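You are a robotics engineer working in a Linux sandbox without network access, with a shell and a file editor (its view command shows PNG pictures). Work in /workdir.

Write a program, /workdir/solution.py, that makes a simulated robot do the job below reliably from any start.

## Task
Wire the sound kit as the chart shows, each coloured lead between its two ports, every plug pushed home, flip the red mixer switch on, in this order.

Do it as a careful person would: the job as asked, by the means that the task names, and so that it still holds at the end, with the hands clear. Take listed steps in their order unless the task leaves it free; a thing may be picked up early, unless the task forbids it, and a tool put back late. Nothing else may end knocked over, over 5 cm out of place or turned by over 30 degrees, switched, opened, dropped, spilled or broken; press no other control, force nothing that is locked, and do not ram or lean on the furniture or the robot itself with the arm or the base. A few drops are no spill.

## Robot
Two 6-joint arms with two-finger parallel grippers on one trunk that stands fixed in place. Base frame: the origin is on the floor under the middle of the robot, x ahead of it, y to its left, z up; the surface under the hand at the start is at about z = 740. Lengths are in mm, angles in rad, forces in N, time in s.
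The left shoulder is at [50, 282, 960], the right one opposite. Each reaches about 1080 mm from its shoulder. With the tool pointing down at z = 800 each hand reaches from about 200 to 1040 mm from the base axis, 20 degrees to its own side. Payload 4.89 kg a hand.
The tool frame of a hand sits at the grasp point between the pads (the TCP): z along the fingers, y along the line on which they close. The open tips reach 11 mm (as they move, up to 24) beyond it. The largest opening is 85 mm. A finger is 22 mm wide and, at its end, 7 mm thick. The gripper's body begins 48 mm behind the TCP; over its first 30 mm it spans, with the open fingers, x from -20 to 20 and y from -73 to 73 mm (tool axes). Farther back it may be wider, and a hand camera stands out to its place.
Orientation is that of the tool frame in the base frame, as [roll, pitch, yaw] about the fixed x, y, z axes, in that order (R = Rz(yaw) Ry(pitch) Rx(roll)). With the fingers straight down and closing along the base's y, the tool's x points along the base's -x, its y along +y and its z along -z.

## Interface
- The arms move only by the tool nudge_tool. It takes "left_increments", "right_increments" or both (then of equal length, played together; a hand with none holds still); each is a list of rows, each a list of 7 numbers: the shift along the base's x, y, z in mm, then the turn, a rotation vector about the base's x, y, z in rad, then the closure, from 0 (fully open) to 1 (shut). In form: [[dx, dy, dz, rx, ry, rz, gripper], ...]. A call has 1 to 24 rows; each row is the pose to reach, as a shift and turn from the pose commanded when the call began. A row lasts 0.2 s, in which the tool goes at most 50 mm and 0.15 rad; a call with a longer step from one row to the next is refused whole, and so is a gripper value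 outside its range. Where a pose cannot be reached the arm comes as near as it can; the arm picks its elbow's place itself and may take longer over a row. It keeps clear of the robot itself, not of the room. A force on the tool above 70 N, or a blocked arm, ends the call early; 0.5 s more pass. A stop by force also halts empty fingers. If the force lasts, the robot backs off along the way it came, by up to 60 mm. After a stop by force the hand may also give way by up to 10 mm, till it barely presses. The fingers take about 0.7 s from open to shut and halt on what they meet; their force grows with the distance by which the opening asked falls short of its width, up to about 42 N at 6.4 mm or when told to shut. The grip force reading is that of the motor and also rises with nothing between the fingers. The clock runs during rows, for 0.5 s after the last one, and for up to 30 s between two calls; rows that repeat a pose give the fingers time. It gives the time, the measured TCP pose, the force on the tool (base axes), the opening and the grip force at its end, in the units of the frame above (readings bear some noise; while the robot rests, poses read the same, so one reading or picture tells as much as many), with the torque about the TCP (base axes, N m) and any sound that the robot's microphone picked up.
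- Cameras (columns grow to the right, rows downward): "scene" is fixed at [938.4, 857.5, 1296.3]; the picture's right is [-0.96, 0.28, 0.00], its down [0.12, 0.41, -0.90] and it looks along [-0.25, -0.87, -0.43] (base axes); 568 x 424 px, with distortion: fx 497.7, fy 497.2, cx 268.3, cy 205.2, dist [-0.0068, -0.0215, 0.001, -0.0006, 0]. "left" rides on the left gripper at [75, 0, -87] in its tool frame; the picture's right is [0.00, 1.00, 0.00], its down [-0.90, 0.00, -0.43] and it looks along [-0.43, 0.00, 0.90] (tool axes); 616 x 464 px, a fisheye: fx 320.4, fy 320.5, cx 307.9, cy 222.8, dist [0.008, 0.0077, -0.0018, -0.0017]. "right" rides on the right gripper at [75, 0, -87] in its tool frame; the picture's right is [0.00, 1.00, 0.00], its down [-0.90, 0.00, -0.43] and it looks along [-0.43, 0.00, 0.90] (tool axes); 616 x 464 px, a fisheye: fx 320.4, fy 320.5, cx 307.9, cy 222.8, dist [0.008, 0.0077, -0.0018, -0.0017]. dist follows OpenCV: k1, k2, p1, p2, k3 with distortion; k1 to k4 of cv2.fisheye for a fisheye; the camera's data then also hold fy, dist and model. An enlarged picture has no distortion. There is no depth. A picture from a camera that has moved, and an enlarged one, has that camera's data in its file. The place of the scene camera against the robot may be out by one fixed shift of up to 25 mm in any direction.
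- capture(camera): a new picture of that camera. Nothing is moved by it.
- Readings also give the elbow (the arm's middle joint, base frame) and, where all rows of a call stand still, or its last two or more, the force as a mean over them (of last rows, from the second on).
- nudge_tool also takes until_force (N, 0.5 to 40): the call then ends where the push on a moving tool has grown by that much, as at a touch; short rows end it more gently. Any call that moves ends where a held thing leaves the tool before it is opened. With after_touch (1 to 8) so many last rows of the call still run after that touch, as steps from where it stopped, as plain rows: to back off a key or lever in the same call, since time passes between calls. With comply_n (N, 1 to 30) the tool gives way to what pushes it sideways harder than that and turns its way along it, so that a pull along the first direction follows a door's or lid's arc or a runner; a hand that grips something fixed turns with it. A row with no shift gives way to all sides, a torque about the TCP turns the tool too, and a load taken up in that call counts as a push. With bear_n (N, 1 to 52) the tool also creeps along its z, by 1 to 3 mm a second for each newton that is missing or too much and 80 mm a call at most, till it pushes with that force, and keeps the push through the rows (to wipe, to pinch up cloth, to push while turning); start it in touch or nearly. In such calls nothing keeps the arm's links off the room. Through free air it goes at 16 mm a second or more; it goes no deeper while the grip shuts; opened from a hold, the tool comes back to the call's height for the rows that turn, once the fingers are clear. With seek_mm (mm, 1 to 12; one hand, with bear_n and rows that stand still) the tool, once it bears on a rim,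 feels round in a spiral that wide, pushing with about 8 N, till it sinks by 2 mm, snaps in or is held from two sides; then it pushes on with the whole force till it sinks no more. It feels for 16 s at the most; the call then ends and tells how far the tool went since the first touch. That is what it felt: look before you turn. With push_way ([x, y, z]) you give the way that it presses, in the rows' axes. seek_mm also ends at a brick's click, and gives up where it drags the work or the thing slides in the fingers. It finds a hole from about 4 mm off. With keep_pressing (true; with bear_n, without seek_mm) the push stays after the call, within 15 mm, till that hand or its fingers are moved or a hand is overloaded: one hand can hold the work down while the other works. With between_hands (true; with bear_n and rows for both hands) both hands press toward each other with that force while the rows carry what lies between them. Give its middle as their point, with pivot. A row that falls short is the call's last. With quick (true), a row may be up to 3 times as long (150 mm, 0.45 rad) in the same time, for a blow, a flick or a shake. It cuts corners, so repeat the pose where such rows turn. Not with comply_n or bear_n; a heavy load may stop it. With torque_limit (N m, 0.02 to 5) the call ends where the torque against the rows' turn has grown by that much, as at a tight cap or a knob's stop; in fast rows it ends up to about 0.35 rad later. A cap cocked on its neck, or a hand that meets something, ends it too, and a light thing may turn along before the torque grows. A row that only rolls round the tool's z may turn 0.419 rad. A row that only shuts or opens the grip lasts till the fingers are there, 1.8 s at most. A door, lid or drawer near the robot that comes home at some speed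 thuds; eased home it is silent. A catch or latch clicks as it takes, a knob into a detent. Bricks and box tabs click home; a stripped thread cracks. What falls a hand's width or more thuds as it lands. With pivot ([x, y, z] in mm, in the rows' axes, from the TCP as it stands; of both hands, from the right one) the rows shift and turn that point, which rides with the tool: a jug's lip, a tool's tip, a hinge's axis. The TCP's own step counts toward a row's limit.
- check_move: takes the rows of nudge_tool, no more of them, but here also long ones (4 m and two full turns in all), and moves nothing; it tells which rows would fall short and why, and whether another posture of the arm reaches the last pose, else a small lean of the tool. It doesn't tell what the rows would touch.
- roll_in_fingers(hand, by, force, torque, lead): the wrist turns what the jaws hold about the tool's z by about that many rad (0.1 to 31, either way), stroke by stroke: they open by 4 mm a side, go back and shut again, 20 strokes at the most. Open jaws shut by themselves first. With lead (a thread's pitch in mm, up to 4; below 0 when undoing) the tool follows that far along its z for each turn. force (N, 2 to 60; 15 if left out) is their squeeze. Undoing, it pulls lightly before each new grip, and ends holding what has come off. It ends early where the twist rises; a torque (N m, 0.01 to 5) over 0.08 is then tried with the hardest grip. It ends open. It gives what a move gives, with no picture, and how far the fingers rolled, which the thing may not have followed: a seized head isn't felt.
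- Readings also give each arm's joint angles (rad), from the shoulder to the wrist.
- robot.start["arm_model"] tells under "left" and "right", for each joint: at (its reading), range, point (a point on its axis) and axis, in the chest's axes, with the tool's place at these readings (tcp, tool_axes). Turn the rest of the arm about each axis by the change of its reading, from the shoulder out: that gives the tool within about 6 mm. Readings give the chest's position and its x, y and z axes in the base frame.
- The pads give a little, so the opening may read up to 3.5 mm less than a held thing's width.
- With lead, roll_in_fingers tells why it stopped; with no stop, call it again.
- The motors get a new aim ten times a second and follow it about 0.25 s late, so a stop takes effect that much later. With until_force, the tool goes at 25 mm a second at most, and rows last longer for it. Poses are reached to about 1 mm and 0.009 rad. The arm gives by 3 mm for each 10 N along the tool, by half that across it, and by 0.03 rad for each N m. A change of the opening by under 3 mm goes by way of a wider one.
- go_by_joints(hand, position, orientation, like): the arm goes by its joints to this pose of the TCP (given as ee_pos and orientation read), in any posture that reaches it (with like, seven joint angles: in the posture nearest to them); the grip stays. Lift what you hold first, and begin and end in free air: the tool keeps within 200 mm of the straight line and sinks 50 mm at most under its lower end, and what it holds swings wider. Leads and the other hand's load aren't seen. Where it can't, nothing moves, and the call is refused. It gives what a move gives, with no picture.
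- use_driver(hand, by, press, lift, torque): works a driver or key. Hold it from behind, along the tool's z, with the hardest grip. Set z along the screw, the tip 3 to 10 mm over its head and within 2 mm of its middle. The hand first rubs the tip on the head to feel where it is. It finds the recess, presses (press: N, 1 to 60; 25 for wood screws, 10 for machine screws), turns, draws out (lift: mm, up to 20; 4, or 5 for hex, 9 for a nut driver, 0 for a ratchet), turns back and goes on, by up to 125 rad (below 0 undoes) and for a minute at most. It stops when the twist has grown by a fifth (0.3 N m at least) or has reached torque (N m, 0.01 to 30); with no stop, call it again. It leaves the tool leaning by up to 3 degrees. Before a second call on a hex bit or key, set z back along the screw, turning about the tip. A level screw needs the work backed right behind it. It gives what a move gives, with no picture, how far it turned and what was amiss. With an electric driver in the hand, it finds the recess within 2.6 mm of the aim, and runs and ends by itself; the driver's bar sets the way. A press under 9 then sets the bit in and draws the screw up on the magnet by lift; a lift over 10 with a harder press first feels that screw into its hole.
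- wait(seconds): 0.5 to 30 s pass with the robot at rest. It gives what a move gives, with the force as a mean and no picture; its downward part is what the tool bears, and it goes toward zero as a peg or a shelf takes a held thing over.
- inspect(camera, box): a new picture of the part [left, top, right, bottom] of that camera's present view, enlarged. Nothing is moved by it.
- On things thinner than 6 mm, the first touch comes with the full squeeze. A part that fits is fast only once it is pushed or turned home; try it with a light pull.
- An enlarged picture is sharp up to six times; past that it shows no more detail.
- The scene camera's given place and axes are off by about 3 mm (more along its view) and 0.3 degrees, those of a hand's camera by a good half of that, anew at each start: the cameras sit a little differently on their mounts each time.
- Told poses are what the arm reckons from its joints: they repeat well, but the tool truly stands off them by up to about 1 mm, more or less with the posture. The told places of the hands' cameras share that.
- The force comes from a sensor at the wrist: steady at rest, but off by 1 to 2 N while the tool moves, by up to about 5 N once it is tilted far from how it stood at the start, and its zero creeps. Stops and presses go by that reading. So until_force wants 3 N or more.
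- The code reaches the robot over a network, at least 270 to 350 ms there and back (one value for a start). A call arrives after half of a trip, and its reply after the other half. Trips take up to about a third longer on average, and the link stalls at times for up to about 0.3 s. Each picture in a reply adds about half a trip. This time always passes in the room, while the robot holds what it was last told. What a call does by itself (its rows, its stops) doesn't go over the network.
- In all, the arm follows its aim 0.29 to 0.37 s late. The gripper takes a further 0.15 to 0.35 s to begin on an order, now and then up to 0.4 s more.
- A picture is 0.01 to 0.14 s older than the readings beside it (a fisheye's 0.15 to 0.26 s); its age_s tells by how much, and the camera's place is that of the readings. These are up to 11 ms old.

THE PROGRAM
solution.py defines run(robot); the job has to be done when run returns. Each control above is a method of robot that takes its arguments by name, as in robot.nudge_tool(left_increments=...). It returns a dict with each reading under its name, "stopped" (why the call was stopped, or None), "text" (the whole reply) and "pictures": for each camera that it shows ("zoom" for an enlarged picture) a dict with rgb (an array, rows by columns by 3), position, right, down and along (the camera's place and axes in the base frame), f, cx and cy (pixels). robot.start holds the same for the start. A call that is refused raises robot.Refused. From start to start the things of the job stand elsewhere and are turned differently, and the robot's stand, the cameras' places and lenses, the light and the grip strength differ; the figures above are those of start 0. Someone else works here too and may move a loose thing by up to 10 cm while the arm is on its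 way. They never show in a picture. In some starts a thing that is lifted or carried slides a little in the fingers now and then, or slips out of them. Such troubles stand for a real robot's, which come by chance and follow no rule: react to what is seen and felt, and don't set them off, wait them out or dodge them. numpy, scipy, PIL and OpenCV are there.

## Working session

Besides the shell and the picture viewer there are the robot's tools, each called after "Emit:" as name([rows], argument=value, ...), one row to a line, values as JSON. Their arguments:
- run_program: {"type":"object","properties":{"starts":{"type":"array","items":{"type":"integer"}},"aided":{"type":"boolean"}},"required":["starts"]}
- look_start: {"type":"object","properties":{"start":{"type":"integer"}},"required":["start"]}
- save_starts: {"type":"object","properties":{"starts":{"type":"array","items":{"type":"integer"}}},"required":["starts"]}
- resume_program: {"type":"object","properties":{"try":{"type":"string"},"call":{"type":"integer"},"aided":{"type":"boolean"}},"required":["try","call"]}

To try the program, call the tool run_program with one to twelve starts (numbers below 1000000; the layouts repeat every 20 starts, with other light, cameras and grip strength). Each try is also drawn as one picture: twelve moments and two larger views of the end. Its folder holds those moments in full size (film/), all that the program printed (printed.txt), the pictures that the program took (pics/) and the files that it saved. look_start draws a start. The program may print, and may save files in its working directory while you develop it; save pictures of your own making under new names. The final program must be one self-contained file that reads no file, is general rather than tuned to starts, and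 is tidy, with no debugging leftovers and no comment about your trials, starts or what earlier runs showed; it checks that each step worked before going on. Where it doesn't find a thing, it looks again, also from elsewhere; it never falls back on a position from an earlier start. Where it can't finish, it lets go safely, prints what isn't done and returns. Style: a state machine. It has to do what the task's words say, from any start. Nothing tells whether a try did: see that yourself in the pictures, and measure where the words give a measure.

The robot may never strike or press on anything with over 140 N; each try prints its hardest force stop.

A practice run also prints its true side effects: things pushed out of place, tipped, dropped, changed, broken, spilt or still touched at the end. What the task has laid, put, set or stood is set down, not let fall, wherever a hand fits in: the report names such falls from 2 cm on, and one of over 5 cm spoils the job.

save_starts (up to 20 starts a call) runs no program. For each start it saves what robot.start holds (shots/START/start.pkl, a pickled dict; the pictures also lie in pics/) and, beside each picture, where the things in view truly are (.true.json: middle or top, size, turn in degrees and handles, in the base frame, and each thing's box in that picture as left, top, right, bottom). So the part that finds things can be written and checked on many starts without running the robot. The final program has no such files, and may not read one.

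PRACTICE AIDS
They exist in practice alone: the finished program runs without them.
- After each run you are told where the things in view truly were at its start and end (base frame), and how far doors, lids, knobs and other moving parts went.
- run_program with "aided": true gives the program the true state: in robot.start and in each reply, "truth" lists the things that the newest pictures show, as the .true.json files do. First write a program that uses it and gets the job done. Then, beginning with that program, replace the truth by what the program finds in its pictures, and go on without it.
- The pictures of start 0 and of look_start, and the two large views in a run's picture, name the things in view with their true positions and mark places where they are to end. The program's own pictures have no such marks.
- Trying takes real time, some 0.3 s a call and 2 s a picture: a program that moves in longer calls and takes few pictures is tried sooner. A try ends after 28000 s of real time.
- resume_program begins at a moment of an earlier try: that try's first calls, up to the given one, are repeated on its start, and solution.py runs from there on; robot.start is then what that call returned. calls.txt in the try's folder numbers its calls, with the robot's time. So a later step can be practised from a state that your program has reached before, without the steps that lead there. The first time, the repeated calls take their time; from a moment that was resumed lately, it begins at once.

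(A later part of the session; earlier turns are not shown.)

Emit:
run_program(starts=[0,3,5,7,8,18], aided=true)

```text
start 0: the program ran to its end; ended at 30 s after 15 calls; force stops 0; side effects: none; picture: runs/008_start0/film.png
truly, at the start (base frame, mm): red lead middle [701.0, 147.0, 752.0]; red plug middle [796.0, 80.0, 756.0], turned -138.0 degrees; red plug middle [757.0, 45.0, 756.0], turned -138.0 degrees; yellow lead middle [867.0, 297.0, 752.0]; yellow plug middle [962.0, 229.0, 756.0], turned -138.0 degrees; yellow plug middle [924.0, 195.0, 756.0], turned -138.0 degrees; blue lead middle [534.0, -2.0, 752.0]; blue plug middle [624.0, -64.0, 755.0], turned -138.0 degrees; blue plug middle [585.0, -99.0, 755.0], turned -138.0 degrees; white lead middle [784.0, 222.0, 752.0]; white plug middle [879.0, 155.0, 756.0], turned -138.0 degrees; white plug middle [841.0, 120.0, 756.0], turned -138.0 degrees; green lead middle [451.0, -78.0, 752.0]; green plug middle [546.0, -145.0, 756.0], turned -138.0 degrees; green plug middle [507.0, -179.0, 756.0], turned -138.0 degrees; orange lead middle [617.0, 72.0, 752.0]
truly, at the end (base frame, mm): red lead middle [701.0, 147.0, 752.0]; red plug middle [796.0, 80.0, 756.0], turned -138.0 degrees; red plug middle [757.0, 45.0, 756.0], turned -138.0 degrees; yellow lead middle [867.0, 297.0, 752.0]; yellow plug middle [962.0, 229.0, 756.0], turned -138.0 degrees; yellow plug middle [924.0, 195.0, 756.0], turned -138.0 degrees; blue lead middle [534.0, -2.0, 752.0]; blue plug middle [624.0, -64.0, 755.0], turned -138.0 degrees; blue plug middle [585.0, -99.0, 755.0], turned -138.0 degrees; white lead middle [784.0, 222.0, 752.0]; white plug middle [879.0, 155.0, 756.0], turned -138.0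 degrees; white plug middle [841.0, 120.0, 756.0], turned -138.0 degrees; green lead middle [451.0, -78.0, 752.0]; green plug middle [546.0, -145.0, 756.0], turned -138.0 degrees; green plug middle [507.0, -179.0, 756.0], turned -138.0 degrees; orange lead middle [617.0, 72.0, 752.0]

start 3: the program ran to its end; ended at 29 s after 15 calls; force stops 0; side effects: none; picture: runs/008_start3/film.png
truly, at the start (base frame, mm): red lead middle [722.0, 254.0, 752.0]; red plug middle [817.0, 186.0, 756.0], turned -138.0 degrees; red plug middle [778.0, 151.0, 756.0], turned -138.0 degrees; yellow lead middle [889.0, 402.0, 752.0]; yellow plug middle [984.0, 335.0, 756.0], turned -138.0 degrees; yellow plug middle [946.0, 300.0, 756.0], turned -138.0 degrees; blue lead middle [555.0, 105.0, 752.0]; blue plug middle [645.0, 43.0, 755.0], turned -138.0 degrees; blue plug middle [606.0, 8.0, 755.0], turned -138.0 degrees; white lead middle [806.0, 328.0, 752.0]; white plug middle [901.0, 260.0, 756.0], turned -138.0 degrees; white plug middle [862.0, 226.0, 756.0], turned -138.0 degrees; green lead middle [472.0, 30.0, 752.0]; green plug middle [566.0, -38.0, 756.0], turned -138.0 degrees; green plug middle [528.0, -72.0, 756.0], turned -138.0 degrees; orange lead middle [639.0, 179.0, 752.0]
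truly, at the end (base frame, mm): red lead middle [722.0, 254.0, 752.0]; red plug middle [817.0, 186.0, 756.0], turned -138.0 degrees; red plug middle [778.0, 151.0, 756.0], turned -138.0 degrees; yellow lead middle [889.0, 402.0, 752.0]; yellow plug middle [984.0, 335.0, 756.0], turned -138.0 degrees; yellow plug middle [946.0, 300.0, 756.0], turned -138.0 degrees; blue lead middle [555.0, 105.0, 752.0]; blue plug middle [645.0, 43.0, 755.0], turned -138.0 degrees; blue plug middle [606.0, 8.0, 755.0], turned -138.0 degrees; white lead middle [806.0, 328.0, 752.0]; white plug middle [901.0, 260.0, 756.0], turned -138.0 degrees; white plug middle [862.0, 226.0, 756.0], turned -138.0 degrees; green lead middle [472.0, 30.0, 752.0]; green plug middle [566.0, -38.0, 756.0], turned -138.0 degrees; green plug middle [528.0, -72.0, 756.0], turned -138.0 degrees; orange lead middle [639.0, 179.0, 752.0]

start 5: the program ran to its end; ended at 31 s after 15 calls; force stops 0; side effects: none; picture: runs/008_start5/film.png
truly, at the start (base frame, mm): red lead middle [648.0, 178.0, 752.0]; red plug middle [747.0, 116.0, 756.0], turned -134.0 degrees; red plug middle [711.0, 79.0, 756.0], turned -134.0 degrees; yellow lead middle [805.0, 338.0, 752.0]; yellow plug middle [904.0, 277.0, 756.0], turned -134.0 degrees; yellow plug middle [868.0, 240.0, 756.0], turned -134.0 degrees; blue lead middle [491.0, 17.0, 752.0]; blue plug middle [585.0, -38.0, 755.0], turned -134.0 degrees; blue plug middle [549.0, -75.0, 755.0], turned -134.0 degrees; white lead middle [727.0, 257.0, 752.0]; white plug middle [826.0, 197.0, 756.0], turned -134.0 degrees; white plug middle [789.0, 159.0, 756.0], turned -134.0 degrees; green lead middle [414.0, -63.0, 752.0]; green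 plug middle [513.0, -124.0, 756.0], turned -134.0 degrees; green plug middle [476.0, -161.0, 756.0], turned -134.0 degrees; orange lead middle [570.0, 97.0, 752.0]
truly, at the end (base frame, mm): red lead middle [648.0, 178.0, 752.0]; red plug middle [747.0, 116.0, 756.0], turned -134.0 degrees; red plug middle [711.0, 79.0, 756.0], turned -134.0 degrees; yellow lead middle [805.0, 338.0, 752.0]; yellow plug middle [904.0, 277.0, 756.0], turned -134.0 degrees; yellow plug middle [868.0, 240.0, 756.0], turned -134.0 degrees; blue lead middle [491.0, 17.0, 752.0]; blue plug middle [585.0, -38.0, 755.0], turned -134.0 degrees; blue plug middle [549.0, -75.0, 755.0], turned -134.0 degrees; white lead middle [727.0, 257.0, 752.0]; white plug middle [826.0, 197.0, 756.0], turned -134.0 degrees; white plug middle [789.0, 159.0, 756.0], turned -134.0 degrees; green lead middle [414.0, -63.0, 752.0]; green plug middle [513.0, -124.0, 756.0], turned -134.0 degrees; green plug middle [476.0, -161.0, 756.0], turned -134.0 degrees; orange lead middle [570.0, 97.0, 752.0]

start 7: the program ran to its end; ended at 30 s after 15 calls; force stops 0; side effects: none; picture: runs/008_start7/film.png
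truly, at the start (base frame, mm): red lead middle [644.0, 202.0, 752.0]; red plug middle [742.0, 137.0, 756.0], turned -136.0 degrees; red plug middle [704.0, 101.0, 756.0], turned -136.0 degrees; yellow lead middle [806.0, 356.0, 752.0]; yellow plug middle [903.0, 293.0, 756.0], turned -136.0 degrees; yellow plug middle [866.0, 257.0, 756.0], turned -136.0 degrees; blue lead middle [483.0, 46.0, 752.0]; blue plug middle [575.0, -12.0, 755.0], turned -136.0 degrees; blue plug middle [537.0, -48.0, 755.0], turned -136.0 degrees; white lead middle [725.0, 279.0, 752.0]; white plug middle [823.0, 215.0, 756.0], turned -136.0 degrees; white plug middle [785.0, 179.0, 756.0], turned -136.0 degrees; green lead middle [402.0, -32.0, 752.0]; green plug middle [500.0, -96.0, 756.0], turned -136.0 degrees; green plug middle [462.0, -132.0, 756.0], turned -136.0 degrees; orange lead middle [564.0, 124.0, 752.0]
truly, at the end (base frame, mm): red lead middle [644.0, 202.0, 752.0]; red plug middle [742.0, 137.0, 756.0], turned -136.0 degrees; red plug middle [704.0, 101.0, 756.0], turned -136.0 degrees; yellow lead middle [806.0, 356.0, 752.0]; yellow plug middle [903.0, 293.0, 756.0], turned -136.0 degrees; yellow plug middle [866.0, 257.0, 756.0], turned -136.0 degrees; blue lead middle [483.0, 46.0, 752.0]; blue plug middle [575.0, -12.0, 755.0], turned -136.0 degrees; blue plug middle [537.0, -48.0, 755.0], turned -136.0 degrees; white lead middle [725.0, 279.0, 752.0]; white plug middle [823.0, 215.0, 756.0], turned -136.0 degrees; white plug middle [785.0, 179.0, 756.0], turned -136.0 degrees; green lead middle [402.0, -32.0, 752.0]; green plug middle [500.0, -96.0, 756.0], turned -136.0 degrees; green plug middle [462.0, -132.0, 756.0], turned -136.0 degrees; orange lead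 middle [564.0, 124.0, 752.0]

start 8: the program ran to its end; ended at 31 s after 15 calls; force stops 0; side effects: none; picture: runs/008_start8/film.png
truly, at the start (base frame, mm): red lead middle [648.0, 167.0, 752.0]; red plug middle [752.0, 113.0, 756.0], turned -130.0 degrees; red plug middle [718.0, 74.0, 756.0], turned -130.0 degrees; yellow lead middle [793.0, 338.0, 752.0]; yellow plug middle [897.0, 284.0, 756.0], turned -130.0 degrees; yellow plug middle [863.0, 245.0, 756.0], turned -130.0 degrees; blue lead middle [504.0, -4.0, 752.0]; blue plug middle [601.0, -52.0, 755.0], turned -130.0 degrees; blue plug middle [568.0, -92.0, 755.0], turned -130.0 degrees; white lead middle [721.0, 252.0, 752.0]; white plug middle [824.0, 199.0, 756.0], turned -130.0 degrees; white plug middle [791.0, 159.0, 756.0], turned -130.0 degrees; green lead middle [432.0, -90.0, 752.0]; green plug middle [535.0, -143.0, 756.0], turned -130.0 degrees; green plug middle [501.0, -183.0, 756.0], turned -130.0 degrees; orange lead middle [576.0, 82.0, 752.0]
truly, at the end (base frame, mm): red lead middle [648.0, 167.0, 752.0]; red plug middle [752.0, 113.0, 756.0], turned -130.0 degrees; red plug middle [718.0, 74.0, 756.0], turned -130.0 degrees; yellow lead middle [793.0, 338.0, 752.0]; yellow plug middle [897.0, 284.0, 756.0], turned -130.0 degrees; yellow plug middle [863.0, 245.0, 756.0], turned -130.0 degrees; blue lead middle [504.0, -4.0, 752.0]; blue plug middle [601.0, -52.0, 755.0], turned -130.0 degrees; blue plug middle [568.0, -92.0, 755.0], turned -130.0 degrees; white lead middle [721.0, 252.0, 752.0]; white plug middle [824.0, 199.0, 756.0], turned -130.0 degrees; white plug middle [791.0, 159.0, 756.0], turned -130.0 degrees; green lead middle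 [432.0, -90.0, 752.0]; green plug middle [535.0, -143.0, 756.0], turned -130.0 degrees; green plug middle [501.0, -183.0, 756.0], turned -130.0 degrees; orange lead middle [576.0, 82.0, 752.0]

start 18: the program ran to its end; ended at 29 s after 15 calls; force stops 0; side effects: none; picture: runs/008_start18/film.png
truly, at the start (base frame, mm): red lead middle [696.0, 150.0, 752.0]; red plug middle [786.0, 75.0, 756.0], turned -142.0 degrees; red plug middle [745.0, 44.0, 756.0], turned -142.0 degrees; yellow lead middle [873.0, 286.0, 752.0]; yellow plug middle [963.0, 212.0, 756.0], turned -142.0 degrees; yellow plug middle [922.0, 180.0, 756.0], turned -142.0 degrees; blue lead middle [518.0, 13.0, 752.0]; blue plug middle [603.0, -55.0, 755.0], turned -142.0 degrees; blue plug middle [562.0, -87.0, 755.0], turned -142.0 degrees; white lead middle [785.0, 218.0, 752.0]; white plug middle [874.0, 143.0, 756.0], turned -142.0 degrees; white plug middle [833.0, 112.0, 756.0], turned -142.0 degrees; green lead middle [430.0, -56.0, 752.0]; green plug middle [519.0, -130.0, 756.0], turned -142.0 degrees; green plug middle [478.0, -161.0, 756.0], turned -142.0 degrees; orange lead middle [607.0, 81.0, 752.0]
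truly, at the end (base frame, mm): red lead middle [696.0, 150.0, 752.0]; red plug middle [786.0, 75.0, 756.0], turned -142.0 degrees; red plug middle [745.0, 44.0, 756.0], turned -142.0 degrees; yellow lead middle [873.0, 286.0, 752.0]; yellow plug middle [963.0, 212.0, 756.0], turned -142.0 degrees; yellow plug middle [922.0, 180.0, 756.0], turned -142.0 degrees; blue lead middle [518.0, 13.0, 752.0]; blue plug middle [603.0, -55.0, 755.0], turned -142.0 degrees; blue plug middle [562.0, -87.0, 755.0], turned -142.0 degrees; white lead middle [785.0, 218.0, 752.0]; white plug middle [874.0, 143.0, 756.0], turned -142.0 degrees; white plug middle [833.0, 112.0, 756.0], turned -142.0 degrees; green lead middle [430.0, -56.0, 752.0]; green plug middle [519.0, -130.0, 756.0], turned -142.0 degrees; green plug middle [478.0, -161.0, 756.0], turned -142.0 degrees; orange lead middle [607.0, 81.0, 752.0]
```

```bash
cd /workdir && cat build.py && wc -l src/*.py && cat src/a_head.py src/b_view.py
```

```text
import sys,glob
final='final' in sys.argv
extra=[a for a in sys.argv[1:] if a.endswith('.py')]
s=''.join(open(f).read() for f in sorted(glob.glob('src/*.py'))+extra)
if final: s=''.join(l for l in s.splitlines(True) if '#DBG' not in l)
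open('lib.py' if 'lib' in sys.argv else 'solution.py','w').write(s.rstrip()+'\n')
   72 src/a_head.py
   82 src/b_view.py
  125 src/c_kit.py
  167 src/d_plug.py
   83 src/e_hand.py
  529 total
"""Wire the sound kit as its chart shows, then rock the red mixer switch on.

The left hand does the work and its camera does the looking. Lengths are in mm.
The kit's frame has its origin on the board under the first port, with u along
the row of ports, n into the devices and z up.
"""
import itertools
import pickle  #DBG

import cv2
import numpy as np
from scipy import ndimage, optimize
from scipy.spatial.transform import Rotation

UP = np.array([0.0, 0.0, 1.0])
BOARD_Z = 749.0                 # first guess only: the ports give the true height

# The kit: radio, mixer, recorder and timecode box, with their ports from left to right.
PORT_U = np.array([0, 50, 120, 162, 210, 258, 300, 366, 412, 458, 504, 582], float)
PORT_DEVICE = np.array([0, 0, 1, 1, 1, 1, 1, 2, 2, 2, 2, 3])
PORT_HEIGHT = 32.0
RING_RADIUS = 9.2

# A plug is a black boot, a coloured body and a metal pin.
BOOT, BODY, BOOT_RADIUS = 10.0, 30.0, 3.9
RADIUS = dict(red=7.0, yellow=7.0, white=7.0, green=7.0, blue=6.0, orange=6.0)
PIN = dict(red=30.0, yellow=30.0, white=30.0, green=30.0, blue=14.0, orange=14.0)

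# Shares of red, green and blue, on the scale where the board's wood is grey.
WOOD = np.array([0.41, 0.346, 0.244])
TINT = dict(red=(0.608, 0.182, 0.210), yellow=(0.448, 0.455, 0.097),
            white=(0.267, 0.312, 0.421), green=(0.163, 0.542, 0.295),
            blue=(0.113, 0.213, 0.674), orange=(0.548, 0.327, 0.125))


def unit(v):
    return v / np.linalg.norm(v, axis=-1, keepdims=True)


def turn(vector):
    return Rotation.from_rotvec(vector).as_matrix()


def level_axes(ahead):
    """Rows: to the right, ahead and up, for a level direction."""
    ahead = unit(ahead * [1, 1, 0])
    return np.array([np.cross(ahead, UP), ahead, UP])


def tool_axes(ahead, tilt):
    """Fingers down and leaning ahead by tilt degrees, with the camera behind them."""
    right, ahead, _ = level_axes(ahead)
    return turn(right * np.radians(tilt)) @ np.array([-ahead, -right, -UP]).T


class Frame:
    def __init__(self, origin, axes):
        self.origin, self.axes = np.array(origin, float), axes

    def world(self, local):
        return self.origin + np.asarray(local, float) @ self.axes

    def local(self, world):
        return (world - self.origin) @ self.axes.T


def grid(*ranges):
    """Points of a grid, from (first, last, step) or one value along each axis."""
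    ticks = [np.arange(r[0], r[1] + 1e-6, r[2]) if np.ndim(r) else [r] for r in ranges]
    return np.stack(np.meshgrid(*ticks, indexing="ij"), -1).squeeze()


# ---------------------------------------------------------------- pictures

class View:
    """One picture with its camera's model."""

    def __init__(self, picture, wood=WOOD):
        self.rgb = np.asarray(picture["rgb"], np.float32) / (3 * wood).astype(np.float32)
        self.position = np.array(picture["position"], float)
        axes = np.array([picture["right"], picture["down"], picture["along"]], float)
        left, _, right = np.linalg.svd(axes)
        self.axes = left @ right
        self.focal = np.array([picture["f"], picture.get("fy", picture["f"])])
        self.centre = np.array([picture["cx"], picture["cy"]])
        self.fisheye = picture.get("model") == "fisheye"
        self.dist = np.array(picture.get("dist", np.zeros(4)), float)
        self.tool = None

    def remount(self, shift_and_turn):
        """Correct the camera's place by a shift and a turn in its own axes."""
        self.position = self.position + shift_and_turn[:3] @ self.axes
        self.axes = turn(shift_and_turn[3:]).T @ self.axes

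    def pixels_of(self, seen):
        """Pixels of points that are given in the camera's axes."""
        side = np.hypot(seen[..., 0], seen[..., 1]) + 1e-9
        if self.fisheye:
            angle = np.arctan2(side, seen[..., 2])
            off = angle * np.polyval([*self.dist[3::-1], 1], angle ** 2)
        else:
            off = side / np.maximum(seen[..., 2], 1e-3)
            off = off * np.polyval([*self.dist[1::-1], 1], np.minimum(off, 1) ** 2)
        return seen[..., :2] * (off / side)[..., None] * self.focal + self.centre

    def project(self, points):
        return self.pixels_of((points - self.position) @ self.axes.T)

    def at_pixels(self, pixels, image=None):
        """The picture, or a map of its size, at these pixels; zero outside."""
        image = self.rgb if image is None else image
        flat = np.clip(pixels, -9, 9999).reshape(-1, 2).astype(np.float32)
        padded = np.resize(flat, (len(flat) // 1000 + 1, 1000, 2))
        values = cv2.remap(image, padded, None, cv2.INTER_LINEAR)
        values = values.reshape(-1, *image.shape[2:])[:len(flat)]
        return values.reshape(*pixels.shape[:-1], *image.shape[2:])

    def sample(self, points, image=None):
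        return self.at_pixels(self.project(points), image)

    def onto_level(self, points, z):
        """Where the rays through these points meet a level plane."""
        rays = points - self.position
        return self.position + rays * ((z - self.position[2]) / rays[..., 2:])


def tint_of(rgb):
    return (rgb + 1.0) / (rgb.sum(-1, keepdims=True) + 3.0)


def likeness(rgb, colour):
    """How much each pixel looks like a lead's colour, from 0 to 1."""
    tint = tint_of(rgb)
    pure = np.array(TINT[colour], np.float32)
    if colour == "white":
        along = (tint - 1 / 3) @ (pure - 1 / 3) / np.sum((pure - 1 / 3) ** 2)
        off = np.linalg.norm(tint - pure, axis=-1)
        return (np.clip((along - 0.3) / 0.4, 0, 1) * np.clip((0.11 - off) / 0.04, 0, 1)
                * np.clip((rgb.mean(-1) - 22) / 14, 0, 1))
    # Shade and sheen move a colour along its line from white.
    white = np.array(TINT["white"], np.float32)
    hue = unit(pure - white)
    along = (tint - white) @ hue
    off = np.linalg.norm(tint - white - along[..., None] * hue, axis=-1)
    least = 0.22 if colour in ("orange", "yellow") else 0.1
    return (np.clip((along - least) / 0.06 + 0.5, 0, 1)
            * np.clip((0.022 + 0.17 * along - off) / 0.03 + 0.5, 0, 1))


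def yellowness(rgb):
    """High on the ports' rings, low on all the devices' faces."""
    return rgb @ np.array([0.68, 0.58, -0.87], np.float32) / np.sqrt(rgb.mean(-1) + 20)
```

```bash
cd /workdir && cat src/c_kit.py src/d_plug.py src/e_hand.py; cat tmp/x1.py; ls runs | tail -20
```

```text
# ---------------------------------------------------------------- the kit

def guess_kit(views):
    """A rough frame of the kit from its board: the patch of wood on which leads lie."""
    points = grid((100, 1300, 3), (-750, 750, 3), BOARD_Z)
    wood, leads = 0, 0
    for view in views:
        rgb = cv2.GaussianBlur(view.rgb, (0, 0), 1)
        light = rgb.mean(-1) > 0.4 * np.percentile(rgb.mean(-1), 95)
        plain = np.linalg.norm(tint_of(rgb) - 1 / 3, axis=-1) < 0.055
        wood = wood + view.sample(points, (light & plain).astype(np.float32))
        for colour in ("green", "blue", "yellow"):
            leads = leads + view.sample(points, likeness(view.rgb, colour) * light)
    wood = ndimage.uniform_filter((wood > 1.5).astype(float), 7) > 0.6
    patches, count = ndimage.label(wood)
    if not count:
        return None
    near = ndimage.maximum_filter(patches, 7)
    board = points[patches == 1 + ndimage.sum(leads, near, range(1, count + 1)).argmax()]
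    middle, size, angle = cv2.minAreaRect(board[:, :2].astype(np.float32))
    if not (400 < max(size) < 900 and 150 < min(size) < 450):
        return None
    angle = np.radians(angle + 90 * (size[0] > size[1]))
    middle, across = np.append(middle, BOARD_Z), np.array([np.cos(angle), np.sin(angle), 0])
    frame = Frame(middle, level_axes(across * np.sign(across @ middle)))
    return Frame(frame.world([-PORT_U[-1] / 2, 132, 0]), frame.axes)


def match_ports(view, guess):
    """The kit's frame from the pattern of rings in a view, or None."""
    points = guess.world(grid((-250, 830, 1), 0, (-90, 150, 1)))
    radii = np.linalg.norm(grid((-14, 14, 1), (-14, 14, 1)), axis=-1)
    ring = ((radii > 3.5) & (radii < RING_RADIUS)).astype(np.float32)
    face = np.pad(yellowness(view.sample(points)), 14, mode="edge")
    score = cv2.matchTemplate(face, ring, cv2.TM_CCOEFF_NORMED)
    score *= cv2.matchTemplate(face, ring - ring.mean(), cv2.TM_CCORR) > 0.4 * ring.sum()
    peaks = (score == ndimage.maximum_filter(score, 15)) & (score > 0.5)
    rings = points[peaks][np.argsort(-score[peaks])[:30]]
    rings = view.onto_level(rings, guess.origin[2] + PORT_HEIGHT)[:, :2] @ [1, 1j]
    best, best_count = None, 7
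    for a, b in itertools.permutations(rings, 2):
        for i, j in itertools.combinations(range(len(PORT_U)), 2):
            way = (b - a) / (PORT_U[j] - PORT_U[i])
            if j - i < 4 or abs(way - guess.axes[0, :2] @ [1, 1j]) > 0.5 or abs(abs(way) - 1) > 0.1:
                continue
            gaps = abs((a + way * (PORT_U - PORT_U[i]))[:, None] - rings)
            hit = gaps.min(1) < 4
            if hit.sum() > best_count:
                best, best_count = (PORT_U[hit], rings[gaps.argmin(1)[hit]]), hit.sum()
    if best is None:
        return None
    way, first = np.polyfit(*best, 1)
    first = np.array([first.real, first.imag, guess.origin[2] + PORT_HEIGHT])
    first = view.position + (first - view.position) / abs(way)
    return Frame(first - PORT_HEIGHT * UP, level_axes(np.array([-way.imag, way.real, 0])))


def find_ring(view, expected, axes, least=0.7):
    """The middle of a port's ring in the plane of the face, or None."""
    face = Frame(expected, axes[[0, 2]])
    image = cv2.GaussianBlur(yellowness(view.rgb), (0, 0), 0.7 if view.fisheye else 1.2)
    angles = np.linspace(0, 2 * np.pi, 60, endpoint=False)
    spokes = np.stack([np.cos(angles), np.sin(angles)], -1)
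    shifts = grid((-6, 6, 0.75), (-6, 6, 0.75)).reshape(-1, 1, 2)
    inner, outer = (view.sample(face.world(shifts + spokes * r), image)
                    for r in (RING_RADIUS - 1, RING_RADIUS + 1))
    middle = shifts[np.clip(inner - outer, 0, 2).sum(1).argmax(), 0]
    radii = RING_RADIUS + np.arange(-2, 2, 0.1)
    rays = view.sample(face.world(middle + spokes[:, None] * radii[:, None]), image)
    drop = ndimage.gaussian_filter1d(-np.gradient(rays, 0.1, axis=1), 2, axis=1)
    edges = middle + spokes * radii[drop.argmax(1), None]
    edges = edges[rays[:, :8].mean(1) - rays[:, -8:].mean(1) > 0.6]
    if len(edges) < least * len(spokes):
        return None

    def misfit(x):
        return np.append(np.linalg.norm(edges - x[:2], axis=1) - x[2], x[2] - RING_RADIUS)

    fit = optimize.least_squares(misfit, [*middle, RING_RADIUS], loss="cauchy", f_scale=0.15)
    if np.sum(abs(fit.fun) < 0.4) < least * len(spokes):
        return None
    return face.world(fit.x[:2])


def adjust_kit(views, kit):
    """Fit the kit's frame, each port's place and the camera's mount to rings in many views."""
    rings = []
    for index, view in enumerate(views):
        for port, u in enumerate(PORT_U):
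            expected = kit.world([u, 0, PORT_HEIGHT])
            sight = expected - view.position
            if np.linalg.norm(sight) < 330 and unit(sight) @ kit.axes[1] > 0.45:
                middle = find_ring(view, expected, kit.axes)
                if middle is not None:
                    rings.append((index, port, view.axes @ unit(middle - view.position)))
    if len(rings) < 15 or len({PORT_DEVICE[ring[1]] for ring in rings}) < 4:
        return None
    which, port, seen = (np.array(column) for column in zip(*rings))
    positions = np.array([view.position for view in views])[which]
    axes = np.array([view.axes for view in views])[which]
    # Mount shift and turn, kit shift and turn, each device's play, each view's arm error.
    spread = np.concatenate([[2.0] * 3, [0.003] * 3, [20.0] * 3, [0.05], [0.7, 0.7, 0.003] * 4,
                             [0.2] * 3 * len(views)])

    def unpack(x):
        x = x * spread
        frame = Frame(kit.origin + x[6:9], kit.axes @ turn(x[9] * UP).T)
        play = x[10:22].reshape(4, 3)[PORT_DEVICE]
        lever = PORT_U - (np.bincount(PORT_DEVICE, PORT_U) / np.bincount(PORT_DEVICE))[PORT_DEVICE]
        ports = np.stack([PORT_U + play[:, 0], play[:, 1] + play[:, 2] * lever,
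                          np.full(len(PORT_U), PORT_HEIGHT)], -1)
        return x[:6], frame, frame.world(ports), x[22:].reshape(-1, 3)

    def misfit(x):
        mount, _, ports, errors = unpack(x)
        sight = np.einsum("kij,kj->ki", axes, ports[port] - positions - errors[which]) - mount[:3]
        return np.append((unit(sight @ turn(mount[3:])) - seen) / 0.0007, x)

    fit = optimize.least_squares(misfit, np.zeros(len(spread)), loss="soft_l1", f_scale=2.0)
    print('  adjust', len(rings), np.std(fit.fun[:3 * len(rings)]).round(2), (fit.x * spread)[:6].round(4))  #DBG
    if np.median(abs(fit.fun[:3 * len(rings)])) > 2:
        return None
    return unpack(fit.x)[:3]


# ---------------------------------------------------------------- plugs and leads

class Plug:
    """A plug's pose: the point where its pin leaves the body, and the way it points."""

    def __init__(self, colour, front, way):
        self.colour, self.front, self.way = colour, np.array(front, float), unit(way)
        self.radius, self.pin = RADIUS[colour], PIN[colour]

    def at(self, along):
        return self.front + np.multiply.outer(along, self.way)

    def frame(self):
        right = unit(np.cross(self.way, UP))
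        return Frame(self.front, np.array([right, self.way, np.cross(right, self.way)]))

    def into(self, frame):
        return Plug(self.colour, frame.local(self.front), frame.axes @ self.way)

    def out_of(self, frame):
        return Plug(self.colour, frame.world(self.front), self.way @ frame.axes)

    def distance(self, points, first=-BODY - BOOT, last=0.0):
        along = np.clip((points - self.front) @ self.way, first, last)
        return np.linalg.norm(points - self.at(along), axis=-1)


def spot_plugs(view, kit, colour, hidden):
    """Places on the board that look like a lying plug of this colour, the best first."""
    radius = RADIUS[colour]
    points = kit.world(grid((-130, 720, 1), (-330, 10, 1), radius))
    rgb = view.sample(points)
    paint = likeness(rgb, colour)
    for plug in hidden:
        paint[plug_shadow(view, plug, points)] = 0
    light = rgb.mean(-1)
    dark = np.clip(1.4 - 2 * light / (cv2.blur(light, (21, 21)) + 1), 0, 1)
    offsets = grid((-40, 40, 1), (-40, 40, 1))
    angles, scores = np.radians(np.arange(0, 360, 10)), []
    for angle in angles:
        along = offsets @ [np.sin(angle), np.cos(angle)]
        side = abs(offsets @ [np.cos(angle), -np.sin(angle)])
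        body, flanks, nose, boot, cord = ((part / part.sum()).astype(np.float32) for part in (
            (abs(along) < 14) & (side < radius - 0.5),
            (abs(along) < 14) & (abs(side - radius - 5) < 2),
            (abs(along - 24) < 4) & (side < radius),
            (abs(along + 22) < 3) & (side < 3),
            (abs(along + 34) < 5) & (side < 2.5)))
        score = cv2.filter2D(paint, -1, body - 0.6 * flanks - 0.4 * nose - 0.2 * boot)
        ends = cv2.filter2D(dark, -1, boot) + cv2.filter2D(paint, -1, cord)
        scores.append(score * (0.6 + 0.25 * ends))
    best, angle = np.max(scores, 0), angles[np.argmax(scores, 0)]
    peaks = np.argwhere((best == ndimage.maximum_filter(best, 21)) & (best > 0.3))
    plugs = []
    for i, j in sorted(peaks, key=lambda peak: -best[tuple(peak)])[:4]:
        way = np.array([np.sin(angle[i, j]), np.cos(angle[i, j]), 0]) @ kit.axes
        plugs.append(Plug(colour, points[i, j] + way * BODY / 2, way))
        print('   spot', colour, kit.local(plugs[-1].front).round(), np.degrees(angle[i, j]).round(), best[i, j].round(2))  #DBG
    return plugs


def plug_shadow(view, plug, points):
    """Which of these points of a level plane lie behind the plug's body in the view."""
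    return plug.distance(view.onto_level(points, plug.front[2]), -BODY - 4, 8) < plug.radius + 6


def outline(plug, eye):
    """Points on the body's outline as seen from eye, in its own frame, and the way out at each."""
    x, along, z = plug.frame().local(eye)
    facing, half = np.arctan2(z, x), np.arccos(min(plug.radius / np.hypot(x, z), 1))
    sight = np.array([x, along, z])

    def rim(angles, radius, place):
        return np.stack([radius * np.cos(angles), place + 0 * angles, radius * np.sin(angles)], -1)

    points, outward = [], []
    for angle in (facing - half, facing + half):
        places = np.linspace(2 - BODY, -2, 12)
        points.append(rim(np.full(12, angle), plug.radius, places))
        outward.append(rim(np.full(12, angle), 1, 0))
    arc = np.linspace(-1.15, 1.15, 13)
    for place, end in ((0, 1), (-BODY, -1)):
        end_shows = (along - place) * end > 0
        angles = facing + (np.pi + arc[abs(arc) > 0.6] if end_shows else arc)
        points.append(rim(angles, plug.radius - 0.3, place - 0.25 * end))
        normal = np.cross(sight - points[-1], rim(angles + np.pi / 2, 1, 0))
        outward.append(unit(normal) * np.sign(normal[:, 1:2] * end + 1e-9))
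        if end_shows and end < 0:
            points.append(rim(facing + arc[2:-2], BOOT_RADIUS, place))
            normal = np.cross(sight - points[-1], rim(facing + arc[2:-2] + np.pi / 2, 1, 0))
            outward.append(-unit(normal) * np.sign(normal[:, 1:2] + 1e-9))
    return np.vstack(points), np.vstack(outward)


def find_edges(view, plug, reach):
    """How far outside each point of the outline the picture shows the body's edge."""
    frame = plug.frame()
    points, outward = outline(plug, view.position)
    step, gap = 0.1, 9 if view.fisheye else 6
    ticks = np.arange(-reach - 2 * gap * step, reach + 2 * gap * step, step)
    rgb = view.sample(frame.world(points[:, None] + ticks[:, None] * outward[:, None]))
    rgb = ndimage.gaussian_filter1d(rgb, 1.5, axis=1)
    paint = likeness(rgb, plug.colour)
    inner, outer = (ndimage.uniform_filter1d(a, gap, axis=1) for a in (paint, np.log(rgb + 6)))
    inside, outside = inner[:, :-2 * gap], inner[:, 2 * gap:]
    jump = np.linalg.norm(outer[:, :-2 * gap] - outer[:, 2 * gap:], axis=-1)
    score = inside * (1 - 0.75 * outside) * np.minimum(jump, 0.8) * (inside > outside - 0.1)
    score = ndimage.gaussian_filter1d(score, gap / 2, axis=1)
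    rough = np.clip(score.argmax(1) + gap, 2 * gap, len(ticks) - 2 * gap - 1)
    window = np.take_along_axis(rgb, (rough[:, None] + np.arange(-gap, gap + 1))[..., None], 1)
    change = np.diff(window, axis=1) @ (window[:, -1] - window[:, 0])[..., None]
    weight = np.maximum(change[..., 0], 0) ** 2 + 1e-9
    edge = ticks[rough] + step * (weight @ (np.arange(-gap, gap) + 0.5)) / weight.sum(1)
    found = score.max(1) > 0.2
    edges = frame.world(points + edge[:, None] * outward)
    return points, found, edges, outward @ frame.axes


def fit_plug(views, start, spread, reach=5.0):
    """The plug's pose from its outline, and the share of the outline that agrees.

    spread: how far it may be from start to the right, ahead, up, in yaw and in pitch.
    """
    base, spread, x = start.frame(), np.array(spread, float), np.zeros(5)

    def posed(x):
        right, ahead, up, yaw, pitch = x * spread
        way = np.array([np.sin(yaw) * np.cos(pitch), np.cos(yaw) * np.cos(pitch), np.sin(pitch)])
        middle = np.array([right, ahead - BODY / 2, up])
        return Plug(start.colour, middle + way * BODY / 2, way).out_of(base)

    for reach in (reach, reach * 0.6, 1.5, 1.0, 0.8):
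        parts = [find_edges(view, posed(x), reach) for view in views]
        eyes = np.vstack([np.tile(view.position, (len(part[0]), 1))
                          for view, part in zip(views, parts)])
        points, found, edges, outward = (np.concatenate(column) for column in zip(*parts))
        sight = unit(edges - eyes)
        normals = unit(outward - sight * np.sum(outward * sight, 1, keepdims=True))

        def gaps(x):
            return np.sum((posed(x).frame().world(points) - edges) * normals, 1)

        def misfit(x):
            gap = gaps(x)[found] / (0.1 + 0.12 * reach)
            return np.append(np.sign(gap) * np.sqrt(np.log1p(gap ** 2)), x)

        x = optimize.least_squares(misfit, x, max_nfev=15).x
    agree = found & (abs(gaps(x)) < 0.5)
    ends = (points[:, 1] > -1) | (points[:, 1] < 1 - BODY)
    return posed(x), min(agree[ends].mean(), agree[~ends].mean())


def find_clutter(views, plug, board_z):
    """Points of the leads around a plug that are not the plug or its own cord's start."""
    ground = Frame([*plug.front[:2], board_z], level_axes(plug.way))
    points = ground.world(grid((-48, 48, 1.5), (-70, 30, 1.5), (2, 47, 1.5))).reshape(-1, 3)
    points = points[plug.distance(points, -BODY - BOOT - 14, plug.pin) > plug.radius + 1.5]
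    seen = [view.sample(points) for view in views]
    solid = np.zeros(len(points), bool)
    for colour in TINT:
        like = np.min([likeness(rgb, colour) for rgb in seen], 0) > 0.4
        if colour == plug.colour:
            like &= plug.distance(points, -BODY - 50, plug.pin) > plug.radius + 12
        solid |= like
    return points[solid]


# ---------------------------------------------------------------- the hand

class Hand:
    """One arm, with the pose that it was last told kept in step with its readings."""

    def __init__(self, robot, side):
        self.robot, self.side, self.sounds = robot, side, ""
        self.read(robot.start)
        self.aim, self.aim_axes, self.opening = self.position, self.axes, min(self.width, 85.0)
        camera, tool = View(robot.start["pictures"][side]), Frame(self.position, self.axes.T)
        self.camera = Frame(tool.local(camera.position), camera.axes @ self.axes)
        self.lens, self.mount_error, self.wood = camera, np.zeros(6), WOOD

    def read(self, reply):
        self.position = np.array(reply[self.side + "_ee_pos"], float)
        self.axes = Rotation.from_euler("xyz", reply[self.side + "_orientation"]).as_matrix()
        self.force = np.array(reply[self.side + "_wrist_force"], float)
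        self.width = reply[self.side + "_grip_width"]
        self.sounds += "".join(line for line in reply["text"].splitlines() if "heard" in line)
        self.reply = reply  #DBG

    def send(self, poses, **options):
        """Play poses of (position, axes, opening); False if the call was stopped."""
        rows = [[*(position - self.aim), *Rotation.from_matrix(axes @ self.aim_axes.T).as_rotvec(),
                 1 - opening / 85] for position, axes, opening in poses]
        reply = self.robot.nudge_tool(**{self.side + "_increments": np.array(rows).tolist()},
                                      **options)
        self.read(reply)
        self.aim, self.aim_axes, self.opening = poses[-1]
        if reply["stopped"]:
            self.aim, self.aim_axes = self.position, self.axes
            if not options: print('  STOP', reply["stopped"])  #DBG
        elif np.linalg.norm(self.force) < 4:
            lag = Rotation.from_matrix(self.axes @ self.aim_axes.T).as_rotvec()
            if np.linalg.norm(self.position - self.aim) > 2: print('  LAG', (self.position - self.aim).round(1), reply["text"][:200])  #DBG
            self.aim = self.aim + 0.3 * (self.position - self.aim)
            self.aim_axes = turn(0.3 * lag) @ self.aim_axes
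        return not reply["stopped"]

    def move(self, *path, axes=None, opening=None, step=35.0, rest=2, **options):
        """Go through these points, turning on the last stretch; False if stopped on the way."""
        opening = self.opening if opening is None else opening
        poses, last = [], self.aim
        for index, point in enumerate(path or [self.aim]):
            twist = np.zeros(3)
            if axes is not None and index >= len(path) - 1:
                twist = Rotation.from_matrix(axes @ self.aim_axes.T).as_rotvec()
            count = int(max(np.linalg.norm(point - last) / step,
                            np.linalg.norm(twist) / min(0.12, step / 150))) + 1
            poses += [(last + (point - last) * part, turn(twist * part) @ self.aim_axes, opening)
                      for part in np.arange(1, count + 1) / count]
            last = point
        poses += [poses[-1]] * rest
        return all(self.send(poses[i:i + 24], **options) for i in range(0, len(poses), 24))

    def grip(self, opening):
        return self.move(opening=opening, rest=4)

    def seek(self, way, force):
        self.send([(self.aim, self.aim_axes, self.opening)] * 3, bear_n=force, seek_mm=5,
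                  push_way=way.tolist())
        self.aim, self.aim_axes = self.position, self.axes

    def look(self, at=None, half=80):
        """A picture from the hand's camera; enlarged about a point if one is given."""
        if at is None:
            picture = self.robot.capture(camera=self.side)["pictures"][self.side]
        else:
            seen = self.camera.local(Frame(self.position, self.axes.T).local(at))
            size = np.array(self.lens.rgb.shape[1::-1])
            x, y = np.clip(self.lens.pixels_of(seen), half, size - half).astype(int).tolist()
            picture = self.robot.inspect(camera=self.side, box=[x - half, y - half, x + half,
                                                                y + half])["pictures"]["zoom"]
        view = View(picture, self.wood)
        axes = self.camera.axes.T @ view.axes
        view.tool = Frame(view.position - self.camera.origin @ axes, axes)
        view.remount(self.mount_error)
        view.index = len(PICS)  #DBG
        PICS.append(dict(picture=picture, wood=self.wood, mount=self.mount_error, tool=(view.tool.origin, axes), state=TAG[0], truth=self.robot.start.get('truth') and LAST[0]))  #DBG
        return view


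PICS, TAG, LAST = [], [''], [None]  #DBG
def run(robot):
    L=Hand(robot,'left'); R=Hand(robot,'right')
    R.move(np.array([330,-480,1120.]))
    g=guess_kit([View(p) for p in robot.start['pictures'].values()])
    L.move(g.world([291,-130,200]),axes=tool_axes(g.axes[1],20),opening=85)
    v=L.look(); k=match_ports(v,g)
    for u,n,z,yaw,tilt in [(25,-90,120,25,20),(140,-100,130,-30,25),(250,-70,130,0,45),(330,-110,130,0,0),(430,-90,120,35,20),(545,-90,120,-30,20)]:
        ax=tool_axes(turn(UP*np.radians(yaw))@k.axes[1],tilt)
        L.move(k.world([u-90*np.tan(np.radians(-yaw))*0.8,n,z]),axes=ax,rest=3)
        L.look(k.world([u,0,32]),130)
    pickle.dump(dict(pics=PICS,kit=(k.origin,k.axes),truth=robot.start['truth']),open('out.pkl','wb'))
005_start0
006_start0
006_start1
006_start14
006_start18
006_start2
006_start3
006_start4
006_start5
006_start6
006_start7
006_start8
006_start9
007_start0
008_start0
008_start18
008_start3
008_start5
008_start7
008_start8
```

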